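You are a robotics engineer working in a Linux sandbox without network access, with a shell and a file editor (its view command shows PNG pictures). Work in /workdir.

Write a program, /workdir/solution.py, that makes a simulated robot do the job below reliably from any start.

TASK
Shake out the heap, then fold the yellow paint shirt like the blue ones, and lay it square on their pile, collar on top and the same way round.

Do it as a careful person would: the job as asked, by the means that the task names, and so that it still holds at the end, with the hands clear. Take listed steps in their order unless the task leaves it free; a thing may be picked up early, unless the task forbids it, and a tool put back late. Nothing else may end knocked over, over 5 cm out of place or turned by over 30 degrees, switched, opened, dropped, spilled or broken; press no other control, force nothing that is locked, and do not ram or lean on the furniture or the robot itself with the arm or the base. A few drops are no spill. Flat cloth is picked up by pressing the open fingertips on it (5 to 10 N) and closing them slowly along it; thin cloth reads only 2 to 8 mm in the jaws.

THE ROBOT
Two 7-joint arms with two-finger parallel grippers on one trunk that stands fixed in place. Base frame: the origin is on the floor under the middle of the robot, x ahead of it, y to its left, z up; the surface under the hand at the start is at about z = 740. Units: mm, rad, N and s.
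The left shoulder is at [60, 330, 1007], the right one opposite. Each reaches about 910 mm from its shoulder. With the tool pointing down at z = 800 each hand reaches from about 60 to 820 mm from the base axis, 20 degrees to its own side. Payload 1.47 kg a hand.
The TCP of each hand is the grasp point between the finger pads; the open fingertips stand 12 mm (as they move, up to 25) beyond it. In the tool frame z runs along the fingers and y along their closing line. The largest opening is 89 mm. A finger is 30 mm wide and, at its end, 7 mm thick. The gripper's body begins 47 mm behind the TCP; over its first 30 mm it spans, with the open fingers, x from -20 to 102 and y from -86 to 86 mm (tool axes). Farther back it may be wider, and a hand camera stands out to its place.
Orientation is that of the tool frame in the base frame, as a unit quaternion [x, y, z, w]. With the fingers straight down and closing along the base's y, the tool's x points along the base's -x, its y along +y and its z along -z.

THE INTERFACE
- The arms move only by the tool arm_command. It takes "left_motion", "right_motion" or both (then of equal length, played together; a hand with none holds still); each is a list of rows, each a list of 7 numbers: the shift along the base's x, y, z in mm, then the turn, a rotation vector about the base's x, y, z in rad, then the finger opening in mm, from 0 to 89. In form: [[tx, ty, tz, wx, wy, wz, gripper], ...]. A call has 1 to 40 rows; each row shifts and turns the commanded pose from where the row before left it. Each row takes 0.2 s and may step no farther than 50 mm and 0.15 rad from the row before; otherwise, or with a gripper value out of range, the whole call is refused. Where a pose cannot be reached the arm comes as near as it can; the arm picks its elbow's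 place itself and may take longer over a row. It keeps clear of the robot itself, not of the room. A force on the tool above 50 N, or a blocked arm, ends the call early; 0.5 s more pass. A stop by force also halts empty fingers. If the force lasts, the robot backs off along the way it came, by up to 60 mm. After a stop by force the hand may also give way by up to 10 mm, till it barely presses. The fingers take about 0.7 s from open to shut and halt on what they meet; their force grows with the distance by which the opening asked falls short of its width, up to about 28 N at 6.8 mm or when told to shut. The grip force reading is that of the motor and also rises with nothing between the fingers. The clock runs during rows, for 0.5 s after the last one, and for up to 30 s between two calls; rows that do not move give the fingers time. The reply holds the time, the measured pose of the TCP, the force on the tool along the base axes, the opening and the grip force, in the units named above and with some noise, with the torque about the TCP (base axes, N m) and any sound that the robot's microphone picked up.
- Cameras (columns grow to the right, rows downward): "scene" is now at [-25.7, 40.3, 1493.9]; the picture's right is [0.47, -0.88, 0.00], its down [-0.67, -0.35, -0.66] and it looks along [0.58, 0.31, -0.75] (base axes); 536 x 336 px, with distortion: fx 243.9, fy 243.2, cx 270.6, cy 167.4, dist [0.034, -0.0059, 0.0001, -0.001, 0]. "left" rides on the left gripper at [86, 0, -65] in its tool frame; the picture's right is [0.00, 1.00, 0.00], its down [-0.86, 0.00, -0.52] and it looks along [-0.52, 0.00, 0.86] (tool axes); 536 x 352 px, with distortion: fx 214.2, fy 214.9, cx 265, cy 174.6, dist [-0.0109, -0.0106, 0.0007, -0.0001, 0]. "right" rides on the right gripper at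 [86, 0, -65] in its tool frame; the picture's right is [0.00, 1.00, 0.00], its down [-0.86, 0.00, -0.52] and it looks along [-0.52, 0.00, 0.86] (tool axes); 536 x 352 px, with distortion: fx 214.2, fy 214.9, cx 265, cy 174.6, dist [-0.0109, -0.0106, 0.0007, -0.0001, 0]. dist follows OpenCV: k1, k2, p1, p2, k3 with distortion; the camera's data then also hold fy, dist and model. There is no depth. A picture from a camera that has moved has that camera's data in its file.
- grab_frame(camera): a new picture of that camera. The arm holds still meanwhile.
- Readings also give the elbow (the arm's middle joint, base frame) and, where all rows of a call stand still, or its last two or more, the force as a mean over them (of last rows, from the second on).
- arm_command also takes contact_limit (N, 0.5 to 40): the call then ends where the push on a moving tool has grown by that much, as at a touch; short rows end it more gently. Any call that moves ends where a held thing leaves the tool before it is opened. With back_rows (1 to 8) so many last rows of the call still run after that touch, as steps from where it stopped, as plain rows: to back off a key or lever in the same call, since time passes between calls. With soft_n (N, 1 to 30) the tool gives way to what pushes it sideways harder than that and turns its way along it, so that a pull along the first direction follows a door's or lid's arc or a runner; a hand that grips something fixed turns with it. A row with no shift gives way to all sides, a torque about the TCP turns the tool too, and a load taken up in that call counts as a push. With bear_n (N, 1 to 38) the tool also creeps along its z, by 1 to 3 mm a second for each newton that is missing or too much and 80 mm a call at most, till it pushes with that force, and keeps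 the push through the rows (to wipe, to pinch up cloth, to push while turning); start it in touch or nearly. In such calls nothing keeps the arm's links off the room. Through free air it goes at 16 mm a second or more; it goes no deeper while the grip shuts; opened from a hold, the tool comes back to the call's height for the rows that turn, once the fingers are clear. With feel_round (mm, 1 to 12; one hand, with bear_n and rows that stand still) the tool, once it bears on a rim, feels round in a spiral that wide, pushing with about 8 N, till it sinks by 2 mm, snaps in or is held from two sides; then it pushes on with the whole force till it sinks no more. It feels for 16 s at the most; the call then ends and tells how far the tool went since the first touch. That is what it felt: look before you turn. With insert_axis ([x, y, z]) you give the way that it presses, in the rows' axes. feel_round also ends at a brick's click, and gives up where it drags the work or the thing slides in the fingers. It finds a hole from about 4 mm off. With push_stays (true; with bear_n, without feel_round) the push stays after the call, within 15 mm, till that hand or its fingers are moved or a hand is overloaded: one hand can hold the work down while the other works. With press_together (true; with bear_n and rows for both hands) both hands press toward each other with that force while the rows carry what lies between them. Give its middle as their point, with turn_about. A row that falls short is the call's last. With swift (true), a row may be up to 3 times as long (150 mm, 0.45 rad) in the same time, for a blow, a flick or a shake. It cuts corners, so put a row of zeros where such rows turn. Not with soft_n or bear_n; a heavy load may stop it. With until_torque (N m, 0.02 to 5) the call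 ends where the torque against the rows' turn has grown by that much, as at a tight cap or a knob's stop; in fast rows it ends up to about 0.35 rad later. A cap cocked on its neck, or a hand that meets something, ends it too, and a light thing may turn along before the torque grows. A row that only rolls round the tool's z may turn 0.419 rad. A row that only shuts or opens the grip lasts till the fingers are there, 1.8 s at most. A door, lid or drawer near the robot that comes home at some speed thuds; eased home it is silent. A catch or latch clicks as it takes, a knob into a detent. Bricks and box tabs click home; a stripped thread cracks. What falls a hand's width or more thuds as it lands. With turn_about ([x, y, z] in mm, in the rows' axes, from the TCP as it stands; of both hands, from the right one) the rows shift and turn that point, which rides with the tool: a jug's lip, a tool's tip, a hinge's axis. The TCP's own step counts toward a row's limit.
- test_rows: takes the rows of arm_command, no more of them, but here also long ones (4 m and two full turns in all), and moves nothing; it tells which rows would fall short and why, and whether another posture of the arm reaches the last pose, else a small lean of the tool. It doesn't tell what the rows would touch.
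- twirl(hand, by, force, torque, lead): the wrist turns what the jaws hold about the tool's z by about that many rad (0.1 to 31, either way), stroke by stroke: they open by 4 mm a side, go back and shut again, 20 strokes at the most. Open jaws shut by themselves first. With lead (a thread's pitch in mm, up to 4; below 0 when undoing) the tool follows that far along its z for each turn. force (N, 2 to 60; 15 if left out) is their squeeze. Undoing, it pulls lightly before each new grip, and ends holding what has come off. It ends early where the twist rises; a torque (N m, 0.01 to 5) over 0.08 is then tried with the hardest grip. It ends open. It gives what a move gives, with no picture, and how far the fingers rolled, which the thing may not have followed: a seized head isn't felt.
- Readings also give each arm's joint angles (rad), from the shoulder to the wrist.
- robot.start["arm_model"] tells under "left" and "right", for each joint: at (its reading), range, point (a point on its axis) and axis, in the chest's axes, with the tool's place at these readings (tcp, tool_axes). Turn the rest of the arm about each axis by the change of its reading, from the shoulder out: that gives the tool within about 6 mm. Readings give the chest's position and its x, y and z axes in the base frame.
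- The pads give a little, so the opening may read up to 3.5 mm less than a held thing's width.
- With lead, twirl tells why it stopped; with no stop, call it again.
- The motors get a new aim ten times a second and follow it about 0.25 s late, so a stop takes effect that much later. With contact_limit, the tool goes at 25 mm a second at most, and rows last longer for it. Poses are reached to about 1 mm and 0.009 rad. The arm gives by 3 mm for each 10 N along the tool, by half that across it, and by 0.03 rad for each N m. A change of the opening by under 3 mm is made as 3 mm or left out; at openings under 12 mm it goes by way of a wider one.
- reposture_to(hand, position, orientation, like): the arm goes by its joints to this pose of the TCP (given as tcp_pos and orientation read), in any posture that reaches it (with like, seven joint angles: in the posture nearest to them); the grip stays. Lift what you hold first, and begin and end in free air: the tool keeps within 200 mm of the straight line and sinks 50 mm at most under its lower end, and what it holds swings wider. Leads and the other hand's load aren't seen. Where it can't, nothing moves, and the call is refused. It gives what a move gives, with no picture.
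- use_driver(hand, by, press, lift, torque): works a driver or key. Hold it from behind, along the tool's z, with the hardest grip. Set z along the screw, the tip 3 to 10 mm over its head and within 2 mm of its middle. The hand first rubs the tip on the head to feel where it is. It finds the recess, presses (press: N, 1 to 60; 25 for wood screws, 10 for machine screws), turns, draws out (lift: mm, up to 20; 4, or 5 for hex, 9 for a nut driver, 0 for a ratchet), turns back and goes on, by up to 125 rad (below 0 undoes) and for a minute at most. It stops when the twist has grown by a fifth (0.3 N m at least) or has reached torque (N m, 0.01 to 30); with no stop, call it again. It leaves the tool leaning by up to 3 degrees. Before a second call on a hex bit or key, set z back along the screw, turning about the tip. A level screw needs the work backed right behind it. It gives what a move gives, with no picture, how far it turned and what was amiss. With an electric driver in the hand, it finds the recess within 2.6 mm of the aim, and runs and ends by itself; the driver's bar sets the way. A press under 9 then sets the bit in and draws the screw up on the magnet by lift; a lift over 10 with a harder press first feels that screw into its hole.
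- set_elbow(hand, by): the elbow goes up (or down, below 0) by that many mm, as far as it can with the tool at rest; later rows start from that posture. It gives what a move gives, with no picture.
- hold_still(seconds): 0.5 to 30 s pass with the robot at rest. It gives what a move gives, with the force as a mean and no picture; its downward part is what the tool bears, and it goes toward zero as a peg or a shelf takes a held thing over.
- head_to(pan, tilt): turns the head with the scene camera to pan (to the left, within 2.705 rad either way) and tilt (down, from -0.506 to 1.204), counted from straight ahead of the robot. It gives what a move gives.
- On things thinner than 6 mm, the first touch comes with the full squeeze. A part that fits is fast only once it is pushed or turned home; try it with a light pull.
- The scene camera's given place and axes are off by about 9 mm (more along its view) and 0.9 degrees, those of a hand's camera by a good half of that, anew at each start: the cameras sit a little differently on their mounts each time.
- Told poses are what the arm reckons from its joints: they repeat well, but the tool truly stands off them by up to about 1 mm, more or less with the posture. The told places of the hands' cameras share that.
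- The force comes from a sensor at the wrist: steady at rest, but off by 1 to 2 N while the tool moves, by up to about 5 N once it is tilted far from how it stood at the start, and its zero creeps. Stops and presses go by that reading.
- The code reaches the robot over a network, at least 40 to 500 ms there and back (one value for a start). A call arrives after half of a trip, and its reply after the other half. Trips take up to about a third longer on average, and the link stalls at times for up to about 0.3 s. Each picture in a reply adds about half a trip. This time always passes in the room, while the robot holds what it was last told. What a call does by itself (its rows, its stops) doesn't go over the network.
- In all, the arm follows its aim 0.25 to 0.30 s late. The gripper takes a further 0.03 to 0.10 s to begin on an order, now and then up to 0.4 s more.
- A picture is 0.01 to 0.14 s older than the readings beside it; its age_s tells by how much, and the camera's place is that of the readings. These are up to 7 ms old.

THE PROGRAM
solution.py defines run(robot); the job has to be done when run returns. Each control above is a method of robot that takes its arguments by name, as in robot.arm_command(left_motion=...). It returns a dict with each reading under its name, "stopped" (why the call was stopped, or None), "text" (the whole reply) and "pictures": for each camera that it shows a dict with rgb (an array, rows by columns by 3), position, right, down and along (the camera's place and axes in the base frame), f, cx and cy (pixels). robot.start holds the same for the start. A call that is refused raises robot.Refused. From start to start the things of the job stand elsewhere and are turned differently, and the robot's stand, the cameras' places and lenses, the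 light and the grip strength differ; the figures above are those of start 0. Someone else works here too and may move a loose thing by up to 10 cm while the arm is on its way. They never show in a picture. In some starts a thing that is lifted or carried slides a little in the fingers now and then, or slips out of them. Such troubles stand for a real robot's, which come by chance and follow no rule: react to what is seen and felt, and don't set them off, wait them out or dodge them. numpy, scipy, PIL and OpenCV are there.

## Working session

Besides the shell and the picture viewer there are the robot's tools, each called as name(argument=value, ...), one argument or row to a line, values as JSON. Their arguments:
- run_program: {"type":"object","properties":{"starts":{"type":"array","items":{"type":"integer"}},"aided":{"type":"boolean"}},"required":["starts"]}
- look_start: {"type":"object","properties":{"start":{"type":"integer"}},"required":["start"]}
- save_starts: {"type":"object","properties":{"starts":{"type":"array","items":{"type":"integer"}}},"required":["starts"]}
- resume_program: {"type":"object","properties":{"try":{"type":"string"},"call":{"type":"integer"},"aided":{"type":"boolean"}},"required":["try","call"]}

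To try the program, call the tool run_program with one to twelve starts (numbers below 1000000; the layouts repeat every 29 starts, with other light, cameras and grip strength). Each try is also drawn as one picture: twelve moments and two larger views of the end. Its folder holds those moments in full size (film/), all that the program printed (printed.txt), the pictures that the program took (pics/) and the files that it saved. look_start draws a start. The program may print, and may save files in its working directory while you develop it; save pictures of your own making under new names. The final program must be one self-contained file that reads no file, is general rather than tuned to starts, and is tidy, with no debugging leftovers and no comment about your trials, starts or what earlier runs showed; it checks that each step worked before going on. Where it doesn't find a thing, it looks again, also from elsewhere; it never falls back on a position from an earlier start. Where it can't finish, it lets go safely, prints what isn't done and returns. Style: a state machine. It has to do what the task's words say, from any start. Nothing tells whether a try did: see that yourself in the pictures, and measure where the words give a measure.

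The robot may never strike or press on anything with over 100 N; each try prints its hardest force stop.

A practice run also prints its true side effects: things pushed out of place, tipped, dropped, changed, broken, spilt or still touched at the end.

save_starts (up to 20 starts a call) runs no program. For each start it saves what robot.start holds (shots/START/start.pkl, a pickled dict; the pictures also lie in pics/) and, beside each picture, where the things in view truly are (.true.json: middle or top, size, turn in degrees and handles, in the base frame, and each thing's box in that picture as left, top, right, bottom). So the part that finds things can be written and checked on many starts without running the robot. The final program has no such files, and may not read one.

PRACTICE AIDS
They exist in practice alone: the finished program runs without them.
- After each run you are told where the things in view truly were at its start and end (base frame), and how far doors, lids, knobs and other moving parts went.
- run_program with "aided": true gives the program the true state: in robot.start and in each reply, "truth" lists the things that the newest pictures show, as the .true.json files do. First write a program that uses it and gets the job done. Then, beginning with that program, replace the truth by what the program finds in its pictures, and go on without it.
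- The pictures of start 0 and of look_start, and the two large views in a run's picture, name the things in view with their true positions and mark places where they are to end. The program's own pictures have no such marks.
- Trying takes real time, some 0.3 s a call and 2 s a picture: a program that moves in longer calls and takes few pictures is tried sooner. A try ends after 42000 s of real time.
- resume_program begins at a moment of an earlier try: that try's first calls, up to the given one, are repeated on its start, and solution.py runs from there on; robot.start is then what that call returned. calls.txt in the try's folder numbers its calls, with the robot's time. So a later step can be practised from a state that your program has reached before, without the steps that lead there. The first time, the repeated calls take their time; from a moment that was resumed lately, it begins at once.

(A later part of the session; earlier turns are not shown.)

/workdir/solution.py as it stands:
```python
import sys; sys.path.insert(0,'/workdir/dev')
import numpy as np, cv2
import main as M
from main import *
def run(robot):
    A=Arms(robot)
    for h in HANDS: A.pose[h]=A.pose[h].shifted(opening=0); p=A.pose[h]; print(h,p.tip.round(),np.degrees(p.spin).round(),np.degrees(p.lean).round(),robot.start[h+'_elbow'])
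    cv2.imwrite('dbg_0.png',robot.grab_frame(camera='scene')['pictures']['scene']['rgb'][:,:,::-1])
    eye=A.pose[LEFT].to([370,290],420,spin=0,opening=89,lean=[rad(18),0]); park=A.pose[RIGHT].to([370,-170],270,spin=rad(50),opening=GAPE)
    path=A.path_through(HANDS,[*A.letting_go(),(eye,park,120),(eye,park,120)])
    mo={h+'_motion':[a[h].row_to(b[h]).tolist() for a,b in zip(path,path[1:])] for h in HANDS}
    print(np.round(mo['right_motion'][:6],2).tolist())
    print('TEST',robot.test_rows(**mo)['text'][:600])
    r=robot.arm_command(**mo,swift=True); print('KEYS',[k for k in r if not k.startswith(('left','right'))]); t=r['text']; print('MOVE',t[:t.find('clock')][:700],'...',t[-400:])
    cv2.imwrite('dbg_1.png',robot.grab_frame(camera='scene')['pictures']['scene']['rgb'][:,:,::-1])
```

```bash
cd /workdir && cp dev/main.py solution.py && wc -l solution.py && sed -n 1,380p solution.py
```

```text
1092 solution.py
"""Shake out the yellow shirt, fold it like the blue ones and lay it on their pile."""
from collections import namedtuple

import cv2
import numpy as np
from scipy.optimize import least_squares
from scipy.spatial import cKDTree
from scipy.spatial.distance import cdist
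from scipy.spatial.transform import Rotation

LEFT, RIGHT = "left", "right"
HANDS = (LEFT, RIGHT)
TABLE = 740.0
PILE_HEIGHT, BASKET_HEIGHT, WOODWORK_HEIGHT = 42.0, 85.0, 75.0
FOLDED = np.array([189.0, 229.0])  # width and length of a folded shirt
rad = np.radians
V = dict()  #DEV
note = lambda *a, **k: None  #DEV


# ---------------------------------------------------------------- plane geometry

def unit(heading):
    return np.array([np.cos(heading), np.sin(heading)])


def heading_of(vector):
    return float(np.arctan2(vector[1], vector[0]))


def wrap(angle, about=0.0, period=2 * np.pi):
    return about + (angle - about + period / 2) % period - period / 2


def length(vector):
    return float(np.linalg.norm(vector))


def axes(heading):
    """Columns: to the right of the heading (u), and along it (v)."""
    c, s = np.cos(heading), np.sin(heading)
    return np.stack([np.stack([s, c], -1), np.stack([-c, s], -1)], -2)


class Frame:
    """A place and a heading on the table."""

    def __init__(self, origin, heading):
        self.origin, self.heading = np.array(origin, float), float(heading)
        self.u, self.v = axes(self.heading).T

    def place(self, *uv):
        return self.origin + np.squeeze(np.array(uv, float)) @ axes(self.heading).T

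    def local(self, xy):
        return (np.asarray(xy, float) - self.origin) @ axes(self.heading)


# ---------------------------------------------------------------- pictures as maps of the table

CELL = 2.0
MAP_ORIGIN = np.array([80.0, -350.0])
GRID_X, GRID_Y = np.meshgrid(np.arange(MAP_ORIGIN[0], 1000, CELL), np.arange(MAP_ORIGIN[1], 950, CELL), indexing="ij")


def to_cell(xy):
    """Column and row in the map."""
    return ((np.asarray(xy, float) - MAP_ORIGIN) / CELL)[..., ::-1]


def from_cell(cell):
    return MAP_ORIGIN + np.asarray(cell, float)[..., ::-1] * CELL


def disc(radius):
    n = 2 * int(round(radius / CELL)) + 1
    return cv2.getStructuringElement(cv2.MORPH_ELLIPSE, (n, n))


def morph(mask, operation, radius):
    return cv2.morphologyEx(mask.astype(np.uint8), operation, disc(radius)) > 0


def depth_in(mask):
    return CELL * cv2.distanceTransform(mask.astype(np.uint8), cv2.DIST_L2, 3)


def largest(mask):
    count, labels, stats, _ = cv2.connectedComponentsWithStats(mask.astype(np.uint8), connectivity=4)
    return labels == 1 + np.argmax(stats[1:, cv2.CC_STAT_AREA]) if count > 1 else np.zeros(mask.shape, bool)


def contour(mask):
    return max(cv2.findContours(mask.astype(np.uint8), cv2.RETR_EXTERNAL, cv2.CHAIN_APPROX_NONE)[0], key=len)


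def filled(cells):
    return cv2.fillPoly(np.zeros(GRID_X.shape, np.uint8), [cells], 1) > 0


def hull_of(mask):
    return filled(cv2.convexHull(cv2.findNonZero(mask.astype(np.uint8))))


def area(mask):
    return float(mask.sum()) * CELL ** 2


def points(mask, every=1):
    part = np.s_[::every, ::every]
    return np.c_[GRID_X[part][mask[part]], GRID_Y[part][mask[part]]]


def resample(polygon, step):
    closed = np.vstack([polygon, polygon[:1]])
    run = np.r_[0, np.cumsum(np.linalg.norm(np.diff(closed, axis=0), axis=1))]
    at = np.arange(step / 2, run[-1], step)
    return np.c_[np.interp(at, run, closed[:, 0]), np.interp(at, run, closed[:, 1])]


def outward_normals(curve, span):
    along = np.roll(curve, -span, 0) - np.roll(curve, span, 0)
    normals = np.c_[along[:, 1], -along[:, 0]] / (np.linalg.norm(along, axis=1)[:, None] + 1e-9)
    return normals * np.sign(np.sum(normals * (curve - curve.mean(0))))


class TopView:
    """A picture projected onto a level plane, with its colours balanced on the grey table."""

    def __init__(self, picture, height):
        ray = np.stack([GRID_X, GRID_Y, np.full_like(GRID_X, height)], -1) - picture["position"]
        depth = np.maximum(ray @ picture["along"], 1e-3)
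        x, y = ray @ picture["right"] / depth, ray @ picture["down"] / depth
        k1, k2, p1, p2, k3 = picture.get("dist", [0] * 5)
        r2 = np.minimum(x * x + y * y, 3.2)
        gain = 1 + r2 * (k1 + r2 * (k2 + r2 * k3))
        col = picture["f"] * (x * gain + 2 * p1 * x * y + p2 * (r2 + 2 * x * x)) + picture["cx"]
        row = picture.get("fy", picture["f"]) * (y * gain + p1 * (r2 + 2 * y * y) + 2 * p2 * x * y) + picture["cy"]
        rows, cols = picture["rgb"].shape[:2]
        self.seen = (r2 < 3.2) & (col > 0) & (col < cols - 1) & (row > 0) & (row < rows - 1)
        col, row = (np.where(self.seen, a, -9).astype(np.float32) for a in (col, row))
        self.rgb = cv2.remap(np.ascontiguousarray(picture["rgb"]), col, row, cv2.INTER_LINEAR)
        colour = self.rgb.astype(np.float32) + 1
        high, low = colour.max(-1), colour.min(-1)
        grey = self.seen & (high > 70) & (high < 253) & (low > 0.72 * high)
        colour /= np.median(colour[grey], axis=0) if grey.sum() > 500 else 170.0
        r, g, b = np.moveaxis(colour, -1, 0)
        self.light = colour.mean(-1)
        self.yellow = self.seen & (b < 0.66 * g) & (g > 0.76 * r) & (g < 1.08 * r) & (g > 0.13)
        self.purple = self.seen & (b > 1.12 * g) & (r > 0.95 * g) & (b > 0.2)
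        self.blue = self.seen & (b > 1.45 * r) & (g > 1.15 * r) & (b > 0.12)
        self.wood = self.seen & (g < 0.8 * r) & (b < 0.9 * g) & (g > 0.13)


def find_front_edge(picture):
    """The x of the table's near edge: the first step in brightness on the way toward the robot."""
    view = TopView(picture, TABLE)
    x, y = picture["position"][:2]
    band = np.abs(GRID_Y[0] - y) < 170
    usable = (view.seen & ~morph(view.yellow, cv2.MORPH_DILATE, 8))[:, band]
    light = np.log(cv2.blur(view.light, (5, 1))[:, band])
    for row in range(int(to_cell([x - 80, y])[1]), 3, -1):
        both = usable[row - 3] & usable[row + 3]
        if both.sum() > 40 and abs(np.median((light[row + 3] - light[row - 3])[both])) > 0.12:
            return float(GRID_X[row - 2, 0])
    return None


def find_basket_side(picture, front):
    """The y of the wall of the basket behind the pile, from the shadow at its foot."""
    view = TopView(picture, TABLE)
    band = np.abs(GRID_X[:, 0] - front - 420) < 45
    light = np.median(np.log(np.where(view.yellow, 1, view.light)[band]), 0)
    trough = (np.minimum(np.roll(light, 25), np.roll(light, -25)) - light > 0.15) & (GRID_Y[0] < picture["position"][1])
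    if not trough.any():
        return None
    near_first = np.abs(GRID_Y[0] - GRID_Y[0, trough].max()) < 50
    return float(GRID_Y[0, near_first][np.argmin(light[near_first])])


def find_woodwork_side(picture, front):
    """The y at which the wooden things on the left of the table begin."""
    view = TopView(picture, TABLE)
    wood = morph(view.wood & ~morph(morph(view.yellow, cv2.MORPH_OPEN, 10), cv2.MORPH_DILATE, 6), cv2.MORPH_OPEN, 12)
    wood &= (GRID_Y > picture["position"][1]) & (np.abs(GRID_X - front - 250) < 250)
    return float(GRID_Y[wood].min()) if wood.any() else None


def find_pile(picture):
    """The middle of the blue pile, headed toward its collars."""
    footprint, ink = np.ones(GRID_X.shape, bool), None
    for height in (TABLE + 6, TABLE + PILE_HEIGHT - 3):
        view = TopView(picture, height)
        blue = largest(morph(morph(view.blue, cv2.MORPH_OPEN, 4), cv2.MORPH_CLOSE, 8))
        if area(blue) < 12000:
            return None
        hull = hull_of(blue)
        if (morph(hull, cv2.MORPH_DILATE, 4) & ~view.seen).any():
            return None
        footprint &= hull
        ink = view.purple & hull
    if area(ink) < 500 or not 30000 < area(footprint) < 60000:
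        return None
    middle, _, turn = cv2.minAreaRect(points(footprint).astype(np.float32))
    return Frame(middle, wrap(rad(turn), heading_of(middle - points(ink).mean(0)), np.pi / 2))


# ---------------------------------------------------------------- how the hand camera sits on its mount

MOUNT_PLAY = np.r_[[3.0] * 3, [rad(0.3)] * 3]  # likely shift and turn, in the camera's axes


def camera_axes(picture):
    return np.array([picture[name] for name in ("right", "down", "along")], float)


def remounted(picture, error):
    """A picture with its camera's place and axes corrected."""
    told = camera_axes(picture)
    right, down, along = Rotation.from_rotvec(error[3:]).as_matrix().T @ told
    return {**picture, "position": picture["position"] + error[:3] @ told, "right": right, "down": down, "along": along}


def match_marks(pictures, front):
    """Where the same paint marks on the table appear in two pictures."""
    marks, bare = [], GRID_X > front + 20
    for view in (TopView(picture, TABLE) for picture in pictures):
        colour = np.log(view.rgb + 20.0).astype(np.float32)
        marks.append(cv2.GaussianBlur(colour, (0, 0), 1.2) - cv2.GaussianBlur(colour, (0, 0), 6))
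        bare &= view.seen & morph(np.abs(np.log(view.light)) < 0.4, cv2.MORPH_CLOSE, 14)
        bare &= ~morph(view.yellow | view.blue, cv2.MORPH_OPEN, 10)
    bare = np.pad(morph(bare, cv2.MORPH_ERODE, 22)[30:-30, 30:-30], 30).astype(np.uint8)
    spots = cv2.goodFeaturesToTrack(np.linalg.norm(marks[1], axis=-1), 120, 0.01, 8, mask=bare, blockSize=5)
    pairs = []
    for col, row in [] if spots is None else spots[:, 0].astype(int):
        wide, narrow = (m[row - n:row + n + 1, col - n:col + n + 1] for m, n in zip(marks, (28, 10)))
        match = cv2.resize(cv2.matchTemplate(wide, narrow, cv2.TM_CCOEFF_NORMED), None, fx=5, fy=5, interpolation=cv2.INTER_CUBIC)
        _, best, _, at = cv2.minMaxLoc(match)
        if best > 0.65:
            pairs.append(from_cell([(np.array(at) - 2) / 5 - 18 + (col, row), (col, row)]))
    return np.reshape(pairs, (-1, 2, 2))


def find_mount_error(pictures, front):
    """The correction that makes two pictures of one hand camera agree about the table."""
    pairs = match_marks(pictures, front)

    def on_table(picture, xy, error):
        true = remounted(picture, error)
        rays = (np.c_[xy, np.full(len(xy), TABLE)] - picture["position"]) @ camera_axes(picture).T @ camera_axes(true)
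        return true["position"][:2] + rays[:, :2] * (TABLE - true["position"][2]) / rays[:, 2:]

    def gaps(shares):
        return np.subtract(*[on_table(picture, pairs[:, k], shares * MOUNT_PLAY) for k, picture in enumerate(pictures)])

    shares = np.zeros(6)
    for tolerance in (15, 6, 3, 1.5, 1.5):
        weights = 0.5 / np.sqrt(1 + (np.linalg.norm(gaps(shares), axis=1, keepdims=True) / tolerance) ** 4)
        shares = least_squares(lambda s: np.r_[(gaps(s) * weights).ravel(), s], shares).x
    agreeing = np.sum(np.linalg.norm(gaps(shares), axis=1) < 2)
    return shares * MOUNT_PLAY if agreeing >= 10 else np.zeros(6)


# ---------------------------------------------------------------- the shirt

# Outline of the flat shirt: u across from its middle, v up from the hem.
HEM_CORNER, ARMPIT, CUFF, SLEEVE_TIP, NECK_POINT = np.array([(145., 0), (159, 252), (200, 237), (253, 318), (57, 428)])
HALF_PATTERN = np.array([(0, 0), HEM_CORNER, ARMPIT, CUFF, SLEEVE_TIP, (135, 383), NECK_POINT, (30, 419), (0, 416)])
PATTERN = np.vstack([HALF_PATTERN, HALF_PATTERN[-2:0:-1] * [-1, 1]])
RIM = resample(PATTERN, 12)
RIM_NORMALS = outward_normals(RIM, 1)
RIM_WEIGHTS = 1 + 1.5 * (np.linalg.norm(np.abs(RIM) - CUFF, axis=1) < 70)
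PATTERN_CORNERS = [(HEM_CORNER, 135), (CUFF, 107), (SLEEVE_TIP, 197), (NECK_POINT, 262)]
PATTERN_MARGIN = np.array([350, 90])
OFF_PATTERN = depth_in(
    cv2.fillPoly(np.ones((300, 350), np.uint8), [np.round((PATTERN + PATTERN_MARGIN) / CELL).astype(np.int32)], 0))
HEM_GRIP = np.array([121.0, 23.0])
SLEEVE_GRIP = np.array([222.0, 312.0])

# A rectangle fitted to folded cloth: a frame at the middle of its lower end, its measures,
# how far the cloth sticks out of it and how much of it the cloth covers.
Box = namedtuple("Box", "frame width length bulge fill")


class Corner:
    def __init__(self, place, inward, bluntness):
        self.place, self.inward, self.bluntness = place, inward / length(inward), bluntness

    def inside(self, depth):
        return self.place + depth * self.inward


class Shirt:
    """The yellow shirt's silhouette in one picture."""

    def __init__(self, picture, height=TABLE + 5):
        view = self.view = TopView(picture, height)
        cloth = morph(morph(view.yellow, cv2.MORPH_CLOSE, 3), cv2.MORPH_OPEN, 5)
        cloth &= largest(morph(cloth, cv2.MORPH_DILATE, 10))
        self.found = area(cloth) > 6000
        if not self.found:
            return
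        ink = morph(morph((view.purple | view.blue) & hull_of(cloth) & ~cloth, cv2.MORPH_CLOSE, 8), cv2.MORPH_OPEN, 10)
        self.mask = filled(contour(largest(morph(cloth | ink, cv2.MORPH_CLOSE, 5))))
        self.area = area(self.mask)
        self.ink = view.purple & morph(self.mask, cv2.MORPH_ERODE, 10)
        self.edge = resample(from_cell(contour(self.mask)[:, 0]), 4)
        self.corners = self.find_corners()

    def find_corners(self, radius=45):
        """Convex corners of the silhouette, the sharpest first."""
        kernel = disc(radius).astype(np.float32) / disc(radius).sum()
        col, row = np.round(to_cell(self.edge)).astype(int).T
        share, x, y = (cv2.filter2D((self.mask * a).astype(np.float32), -1, kernel)[row, col] for a in (1, GRID_X, GRID_Y))
        corners = []
        for i in np.argsort(share):
            sharpest_here = share[i] <= share[np.arange(i - 4, i + 5) % len(share)].min()
            if share[i] < 0.43 and sharpest_here and all(length(self.edge[i] - c.place) > radius for c in corners):
                corners.append(Corner(self.edge[i], np.array([x[i], y[i]]) / share[i] - self.edge[i], float(share[i])))
        return corners

    def fit_pattern(self, likely_heading=None):
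        """Lay the flat pattern on the silhouette: its frame, a score to 1, and each rim point's misfit."""
        normal_weight = 30.0
        tree = cKDTree(np.c_[self.edge, normal_weight * outward_normals(self.edge, 3)])
        body = points(self.mask, 6)
        poses = []
        for corner in self.corners[:9]:
            for uv, bisector in PATTERN_CORNERS:
                for side in (1, -1):
                    for turn in (-0.25, 0, 0.25):
                        heading = heading_of(corner.inward) - side * rad(bisector - 90) + turn
                        poses.append([*(corner.place - axes(heading) @ (uv * [side, 1])), heading])
        poses = np.array(poses or [[*body.mean(0), 0]])
        for width in (28, 24, 20, 16, 14, 12, 12, 12, None):
            turns = axes(poses[:, 2])
            rim = poses[:, None, :2] + np.einsum("nij,kj->nki", turns, RIM)
            normals = np.einsum("nij,kj->nki", turns, RIM_NORMALS)
            misfit, nearest = tree.query(np.concatenate([rim, normal_weight * normals], -1), distance_upper_bound=70)
            misfit, nearest = np.minimum(misfit, 100), np.minimum(nearest, len(self.edge) - 1)
            if width is None:
                break
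            weight = RIM_WEIGHTS * np.exp(-0.5 * (misfit / width) ** 2)
            middle = rim.mean(1)
            arm = (rim - middle[:, None]) / 200
            slope = np.dstack([normals, arm[..., 0] * normals[..., 1] - arm[..., 1] * normals[..., 0]])
            gap = ((self.edge[nearest] - rim) * normals).sum(-1)
            step = np.linalg.solve(np.einsum("nk,nki,nkj->nij", weight, slope, slope) + np.eye(3),
                                   np.einsum("nk,nki,nk->ni", weight, slope, gap)[..., None])[..., 0]
            poses[:, 2] += step[:, 2] / 200
            poses[:, :2] = middle + step[:, :2] - axes(poses[:, 2]) @ RIM.mean(0)
        inside = np.einsum("nki,nij->nkj", body[None] - poses[:, None, :2], turns)
        col, row = np.moveaxis(np.round((inside + PATTERN_MARGIN) / CELL).astype(int), -1, 0)
        off = OFF_PATTERN[np.clip(row, 0, 299), np.clip(col, 0, 349)]
        scores = np.average(np.exp(-0.5 * (misfit / 13) ** 2), 1, RIM_WEIGHTS) - 0.7 * np.clip((off - 8) / 30, 0, 1).mean(1)
        unlikely = 0 if likely_heading is None else np.abs(wrap(poses[:, 2] - likely_heading)) > rad(25)
        best = int(np.argmax(scores - 0.15 * unlikely))
        return Frame(poses[best, :2], wrap(poses[best, 2], rad(90))), float(scores[best]), misfit[best]

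    def nearest_edge(self, xy):
        return self.edge[np.argmin(np.linalg.norm(self.edge - xy, axis=1))]

    def nearest_inside(self, xy, depth):
        """The point nearest to a given one that has cloth all round it."""
        depths = depth_in(self.mask)
        inner = points(depths >= min(depth, depths.max()))
        return inner[np.argmin(np.linalg.norm(inner - xy, axis=1))]

    def span(self, frame, axis, at, band=12):
        """Where the silhouette begins and ends along one axis of a frame, at a value of the other."""
        uv = frame.local(self.edge)
        values = uv[np.abs(uv[:, 1 - axis] - at) < band, axis]
        return (values.min(), values.max()) if len(values) else (0.0, 0.0)

    def box(self, heading):
        """The rectangle that fits the silhouette, lengthwise near a heading."""
        frame = Frame(self.edge.mean(0), heading)
        for _ in range(3):
            v = frame.local(self.edge)[:, 1]
            levels = np.linspace(v.min() + 30, v.max() - 55, 15)
```

```bash
cd /workdir && sed -n 380,740p solution.py
```

```text
            levels = np.linspace(v.min() + 30, v.max() - 55, 15)
            spans = np.array([self.span(frame, 0, level, 5) for level in levels])
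            slope, shift = np.polyfit(levels, spans.mean(1), 1)
            frame = Frame(frame.place(shift, 0), frame.heading - np.arctan(slope))
        start = np.median([self.span(frame, 1, u, 5)[0] for u in range(-50, 51, 10)])
        frame = Frame(frame.place(0, start), frame.heading)
        u, v = frame.local(self.edge).T
        width = float(np.median(np.ptp(spans, axis=1)))
        bulge = max(np.abs(u).max() - width / 2, -v.min())
        return Box(frame, width, float(v.max()), float(bulge), self.area / max(width * v.max(), 1))


# ---------------------------------------------------------------- the arms

SHOULDER = {LEFT: np.array([60.0, 330.0, 1007.0]), RIGHT: np.array([60.0, -330.0, 1007.0])}
TIP = 24.0  # the shut fingertips stand this far beyond the TCP
EASY_STRETCH, FULL_STRETCH = 618.0, 628.0  # from the shoulder to the wrist
GAPE = 46.0
# Balls round the gripper, its camera and the wrist, and round one shut finger: x, y, z in the tool frame, and the radius.
BODY = np.array([(0, 22, -80, 36), (0, -22, -80, 36), (0, 0, -125, 55), (87, 0, -66, 21), (-52, 0, -78, 23),
                 (0, 0, -190, 50), (0, 0, -260, 60)])
FINGER = np.array([(8, 3, 17, 7), (-8, 3, 17, 7), (5, 7, -4, 13), (-5, 7, -4, 13), (0, 15, -35, 19), (0, 23, -62, 19)])

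# An open hand just above the cloth. Where sweep is not zero, the finger on that side stays put
# while the other one sweeps the cloth's edge up to it.
Grasp = namedtuple("Grasp", "pose sweep")


class Interrupted(Exception):
    """A step did not go as planned."""


def tool_turn(spin, lean):
    return Rotation.from_rotvec([lean[1], -lean[0], 0]) * Rotation.from_euler("z", spin) * Rotation.from_euler("x", np.pi)


def bearing(hand, xy):
    return heading_of(np.asarray(xy)[:2] - SHOULDER[hand][:2])


def stretch(hand, tip, lean):
    tilt = length(lean)
    along = np.r_[np.sinc(tilt / np.pi) * np.asarray(lean), -np.cos(tilt)]
    wrist = np.asarray(tip) - (247 + TIP) * along - SHOULDER[hand]
    return float(np.hypot(length(wrist - (wrist @ along) * along) - 76, wrist @ along))


def least_lean(hand, tip, wanted=(0, 0), limit=EASY_STRETCH):
    """The lean of the fingers nearest to a wanted one with which the arm reaches a point."""
    leans = [wanted + tilt * unit(bearing(hand, tip)) for tilt in rad(np.arange(0, 80, 2))]
    return min(leans, key=lambda lean: max(stretch(hand, tip, lean), limit))


def far_limit(y):
    """How far ahead the right hand can hold cloth up at this y."""
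    return SHOULDER[RIGHT][0] + np.sqrt(max(800 ** 2 - (y - SHOULDER[RIGHT][1]) ** 2, 300 ** 2))


class Pose:
    """A hand's fingertip point, the heading of its camera side, the lean of its fingers and their opening."""

    def __init__(self, hand, tip, spin, opening, lean=None):
        self.hand, self.tip, self.spin, self.opening = hand, np.array(tip, float), float(spin), float(opening)
        self.lean = least_lean(hand, self.tip) if lean is None else np.array(lean, float)
        self.turn = tool_turn(self.spin, self.lean)
        self.tcp = self.tip - TIP * self.turn.as_matrix()[:, 2]
        self.height = self.tip[2] - TABLE

    def to(self, xy, height, spin=None, opening=None, lean=None):
        """This hand at another place; the height counts from the table."""
        return Pose(self.hand, [*xy[:2], TABLE + height], self.spin if spin is None else spin,
                    self.opening if opening is None else opening, lean)

    def shifted(self, x=0.0, y=0.0, z=0.0, opening=None):
        tip = self.tip + [x, y, z]
        lean = self.lean if stretch(self.hand, tip, self.lean) < FULL_STRETCH + 6 else None
        return Pose(self.hand, tip, self.spin, self.opening if opening is None else opening, lean)

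    def toward(self, other, share):
        def mix(a, b):
            return a + (b - a) * share

        return Pose(self.hand, mix(self.tip, other.tip), mix(self.spin, other.spin), other.opening, mix(self.lean, other.lean))

    def row_to(self, other):
        return np.r_[other.tcp - self.tcp, (other.turn * self.turn.inv()).as_rotvec(), other.opening]

    def balls(self):
        """Middles and radii of balls that enclose the hand."""
        finger = FINGER + [0, self.opening / 2, 0, 0]
        balls = np.vstack([BODY, finger, finger * [1, -1, 1, 1]])
        return self.tcp + self.turn.apply(balls[:, :3]), balls[:, 3]


def plan_grasp(hand, xy, ridge, inward=None, turn=0.0, least_tilt=0):
    """A pinch at a point that raises a fold along a heading, or None where the hand does not reach.

    With an inward direction it sweeps up the cloth's edge. The wrist is left room to turn the cloth afterwards.
    """
    if length(xy - SHOULDER[hand][:2]) < 178:
        return None
    outward = bearing(hand, xy)
    wanted = wrap(ridge, outward - turn / 2, np.pi)
    best, least = None, np.inf
    for share in (0, 0.25, 0.5, 0.75, 1):
        spin = wanted + share * wrap(outward - wanted, 0, np.pi)
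        ahead, across = unit(wrap(spin, outward, np.pi)), unit(spin + np.pi / 2)
        sweep = np.zeros(2) if inward is None else across * (across @ inward)
        for tilt in rad(np.arange(least_tilt, 37, 3)):
            end = np.array([*(xy + min(12, 50 * tilt) * ahead), TABLE + 7 + 15 * np.sin(tilt)])
            start, effort = end - [*(sweep * GAPE / 2), 0], tilt + 0.4 * abs(spin - wanted)
            if effort < least and all(stretch(hand, tip, tilt * ahead) <= FULL_STRETCH + 2 for tip in (start, end)):
                best, least = Grasp(Pose(hand, start, spin, GAPE, tilt * ahead), sweep), effort
    return best


def hands_clear(left, right):
    """Whether two poses keep the grippers apart and the arms uncrossed."""
    (left_middles, radii), (right_middles, _) = left.balls(), right.balls()
    gap = (cdist(left_middles, right_middles) - radii - radii[:, None]).min()
    line = np.degrees(wrap(heading_of(left.tip - right.tip), rad(90)))
    return gap > 18 and -25 < line < 205 and length(left.tip - right.tip) > np.interp(line, [10, 40, 120, 170], [200, 170, 170, 225])


def raised(poses, height):
    """Poses higher up; a right hand that would rise under the left forearm leans out of its way."""
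    poses = [pose.shifted(z=height) for pose in poses]
    if len(poses) == 2 and abs(heading_of(poses[0].tip - poses[1].tip)) < rad(35) and length(poses[0].tip - poses[1].tip) > 180:
        poses[1] = poses[1].to(poses[1].tip, poses[1].height, lean=poses[1].lean + [0, rad(0.25) * height])
    return poses


class Pair:
    """Both hands side by side on one end of the folded cloth, leaning away from each other."""

    def __init__(self, middle, across, half, inward, gape, cant):
        """Across heads from the right hand to the left; cant lowers the finger that sweeps."""
        self.half, self.grasps = half, []
        for hand, side, tilts in ((LEFT, 1, [-16]), (RIGHT, -1, range(22, 41, 3))):
            for tilt in rad(tilts):
                height = 10 + 15 * abs(np.sin(tilt)) + gape / 2 * np.sin(cant)
                tip = [*(middle + side * half * unit(across) - inward * gape / 2), TABLE + height]
                lean = tilt * unit(across) + cant * inward
                if stretch(hand, tip, lean) <= FULL_STRETCH:
                    break
            pose = Pose(hand, tip, wrap(across, rad(45)), gape, least_lean(hand, tip, lean, FULL_STRETCH))
            self.grasps.append(Grasp(pose, inward))

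    def at(self, middle, across, height, dodge=0.0):
        """The shut hands elsewhere; dodge leans the right wrist back, out from under the left forearm."""
        poses = []
        for hand, side, tilt, roll in ((LEFT, 1, rad(-16), 0), (RIGHT, -1, rad(25), dodge)):
            tip = [*(middle + side * self.half * unit(across)), TABLE + height]
            lean = tilt * unit(across) + roll * unit(across + np.pi / 2)
            poses.append(Pose(hand, tip, wrap(across, rad(45)), 0, least_lean(hand, tip, lean, FULL_STRETCH)))
        return poses


class Arms:
    """Turns poses into rows, and keeps track of where the hands were sent."""

    def __init__(self, robot):
        self.robot, self.reading, self.pose = robot, robot.start, {}
        for hand, way in ((LEFT, 1), (RIGHT, -1)):
            wrist = way * self.reading[hand + "_joint angles"][6]
            self.measure(hand, bearing(hand, self.reading[hand + "_tcp_pos"]) + wrist, self.reading[hand + "_width"])

    def measure(self, hand, spin_near, opening):
        turn = Rotation.from_quat(self.reading[hand + "_orientation"])
        along = turn.as_matrix()[:, 2]
        lean = along[:2] / np.sinc(np.arccos(np.clip(-along[2], -1, 1)) / np.pi)
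        spin = heading_of((Rotation.from_rotvec([-lean[1], lean[0], 0]) * turn).as_matrix()[:, 0])
        tip = np.array(self.reading[hand + "_tcp_pos"]) + TIP * along
        self.pose[hand] = Pose(hand, tip, wrap(spin, spin_near), min(opening, 89), lean)

    def path_through(self, hands, stations):
        path = [{hand: self.pose[hand] for hand in hands}]
        for *poses, step in stations:
            start = path[-1]
            goal = {**start, **{p.hand: p for p in poses}}
            for count in range(1, 200):
                part = [{h: start[h].toward(goal[h], k / count) for h in hands} for k in range(count + 1)]
                rows = np.array([a[h].row_to(b[h]) for a, b in zip(part, part[1:]) for h in hands])
                shift, turn = (np.linalg.norm(rows[:, k:k + 3], axis=1).max() for k in (0, 3))
                if shift <= step and turn <= (0.38 if step > 48 else 0.14):
                    break
            path += part[1:]
        return path

    def move(self, *stations, **options):
        """Pass through stations, each a tuple of poses and, last, the longest step in mm on the way there."""
        hands = [hand for hand in HANDS if any(p.hand == hand for *poses, _ in stations for p in poses)]
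        path = self.path_through(hands, stations)
        if any(step > 48 for *_, step in stations):
            options["swift"] = True
        for first in range(0, len(path) - 1, 40):
            part = path[first:first + 41]
            motions = {h + "_motion": [a[h].row_to(b[h]).tolist() for a, b in zip(part, part[1:])] for h in hands}
            try:
                self.reading = self.robot.arm_command(**motions, **options)
            except self.robot.Refused as refusal:
                raise Interrupted(refusal) from refusal
            stopped = self.reading["stopped"]
            for hand in hands:
                goal = self.pose[hand] = part[-1][hand]
                settled = length(motions[hand + "_motion"][-1][:3]) < 25
                astray = length(goal.tcp - self.reading[hand + "_tcp_pos"]) > 15
                if stopped or settled or astray:
                    self.measure(hand, goal.spin, goal.opening)
            if stopped and "contact_limit" in options:
                return
            if stopped:
                raise Interrupted(stopped)

    def holds(self, hand):
        return self.pose[hand].opening < 10 and 0.8 < self.reading[hand + "_width"] < 25

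    def require_hold(self, *hands):
        for hand in hands:
            if not self.holds(hand):
                raise Interrupted(f"the cloth is not in the {hand} hand")

    def pinch(self, *grasps, feel=False):
        """Press the open fingertips on the cloth and close them slowly along it; feel for its height where unsure."""
        def above(height):
            return raised([grasp.pose for grasp in grasps], height)

        if feel:
            self.move((*above(200), 110), (*above(140), 40))
            self.move((*above(0), 20), contact_limit=3)
        else:
            self.move((*above(100), 110), (*above(22), 80), (*above(0), 24))
        start = [self.pose[grasp.pose.hand] for grasp in grasps]
        stations = [(*start, 48)] * 4
        for share in (0.75, 0.52, 0.32, 0, 0):
            nudge = 0.3 * (len(stations) % 2)  # a row that only shuts the grip would last much longer
            stations.append((*[p.shifted(*(g.sweep * (p.opening * (1 - share) - 4) / 2 + nudge), opening=p.opening * share)
                               for p, g in zip(start, grasps)], 48))
        self.move(*stations, bear_n=7)
        for pose in start:
            self.pose[pose.hand] = self.pose[pose.hand].shifted(z=-3)
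        self.require_hold(*[pose.hand for pose in start])

    def letting_go(self):
        """The stations that open the shut hands and lift both clear."""
        opened = [p.shifted(opening=30) for p in self.pose.values() if p.opening < 10]
        low = [p for p in self.pose.values() if p.height < 170]
        lifted = [p.shifted(z=40, opening=44) for p in low]
        clear = [p.shifted(y=-70 * (p.hand == RIGHT), z=130, opening=44) for p in low]
        return [(*opened, 48)] * (2 if opened else 0) + [(*lifted, 48), (*clear, 100)] * bool(low)

    def line_of_hands(self):
        apart = self.pose[LEFT].tip - self.pose[RIGHT].tip
        return wrap(heading_of(apart), rad(90)), length(apart)


class Table:
    """What is known of the table: its front edge, the pile, and the things on either side of the free part."""

    def __init__(self, front):
        self.front, self.pile = front, None
        self.basket_side, self.woodwork_side = -1000.0, 2000.0
        self.spread_from = self.fold_from = None

    def update(self, picture):
        self.pile = find_pile(picture) or self.pile
        self.basket_side = find_basket_side(picture, self.front) or self.basket_side
        self.woodwork_side = find_woodwork_side(picture, self.front) or self.woodwork_side
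        if self.pile:
            pile_side = max(self.pile.place(FOLDED / 2 * [u, v])[1] for u in (-1, 1) for v in (-1, 1))
            self.spread_from = max(pile_side + 72, self.basket_side + 40, 150)
            self.fold_from = max(pile_side + 60, self.basket_side + 92, 198)

    def spot(self, ahead, along):
        """A place on the free part."""
        return np.array([self.front + ahead, self.spread_from + along])

    def steepest(self, xy, span, margin):
        """The greatest heading at which a span from a place ends a margin short of the woodwork."""
        return np.arcsin(np.clip((self.woodwork_side - margin - xy[1]) / span, 0.5, 1))

    def has_room(self, grasp):
        """Whether the fingers stand on the table and the hand keeps clear of all on it."""
        if not grasp:
            return False
        for pose in grasp.pose.shifted(z=-9), grasp.pose.shifted(*grasp.sweep * GAPE / 2, -9, opening=0):
            middles, radii = pose.balls()
            x, y, height = (middles - [0, 0, TABLE]).T
            beyond = ([*(np.abs(self.pile.local(middles[:, :2])) - FOLDED / 2 - 10).T, height - PILE_HEIGHT - 2],
                      [self.front + 335 - x, y - self.basket_side - 8, height - BASKET_HEIGHT - 2],
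                      [self.woodwork_side - 10 - y, height - WOODWORK_HEIGHT])
            if any((np.linalg.norm(np.maximum(gaps, 0), axis=0) < radii).any() for gaps in beyond):
                return False
            if not self.front - 22 < x[height < 20].min() < self.front + 560:
                return False
        return True

    def first_with_room(self, grasps):
        return next(filter(self.has_room, grasps), None)


def shaking(poses, times):
    up, down = (*poses, 120), (*[p.shifted(z=-100) for p in poses], 120)
    return [up] + [down, down, up, up] * times


def flap_stations(pair, side, reach, line):
    """Stations that carry a side over its fold line; reach is how far from the middle each hand holds it."""
    stations = []
    for share in (0.2, 0.4, 0.6, 0.8, 1):
        at = [(side * (line[hand] + (reach[hand] - line[hand]) * np.cos(share * np.pi) + 10 * share),
               8 + 0.85 * (reach[hand] - line[hand]) * np.sin(share * np.pi) + loft * share)
              for hand, loft in ((RIGHT, 10), (LEFT, 15))]
        stations.append((*pair(*at), 42))
    if V.get("brush"):  #DEV
        opened = [p.shifted(opening=30) for p in stations[-1][:2]]; way = -side * unit(LAID_HEADING - np.pi / 2)  #DEV
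        stations += [(*opened, 48)] * 3 + [(opened[0].shifted(z=-V["brush"] + 4 * (side > 0)), opened[1], 48)]  #DEV
        stations += [(opened[0].shifted(*way * 45, -V["brush"] + 4 * (side > 0)), opened[1].shifted(*way * 25), 24)] * 2  #DEV
    return stations


# ---------------------------------------------------------------- the job

MOST_LIFTS, MOST_SETBACKS = 30, 16
LAID_HEADING = rad(88)  # from hem to collar, as the shirt lies for folding
PARCEL = FOLDED - 12  # folded cloth widens and lengthens a little as it is carried
HALF_STRIP = PARCEL[0] / 2


class Job:
    """A state machine: each state checks what it finds, does one step and returns the next state.

    survey -> shake_out -> assess <-> lay_by_ends / lay_by_side, till the shirt lies flat, face down and with its
    near side folded in -> fold_far_side -> fold_in_half -> stack -> inspect. An untidy result is shaken out again.
    """

    def __init__(self, robot):
        self.robot, self.arms = robot, Arms(robot)
        self.mount_error = np.zeros(6)
        self.table = self.picture = self.shirt = self.frame = self.grasps = self.resume = None
        self.lays, self.lifts, self.setbacks, self.extra_depth = [], 0, 0, 0

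    def run(self):
        state = self.survey
        while state:
            note(state.__name__)  #DEV
            try:
                state = state()
            except Interrupted as reason:
                note("interrupted", reason)  #DEV
                print(f"{state.__name__} broke off: {str(reason)[:90]}")
                if state == self.give_up:
                    return
                self.setbacks += 1
                self.extra_depth = (self.extra_depth + 5) % 15
                self.resume = state if state in (self.survey, self.fold_in_half, self.stack, self.inspect) else self.assess
                state = self.recover if self.setbacks <= MOST_SETBACKS else self.give_up

    # -- looking

    def parking(self, y=-170.0):
```

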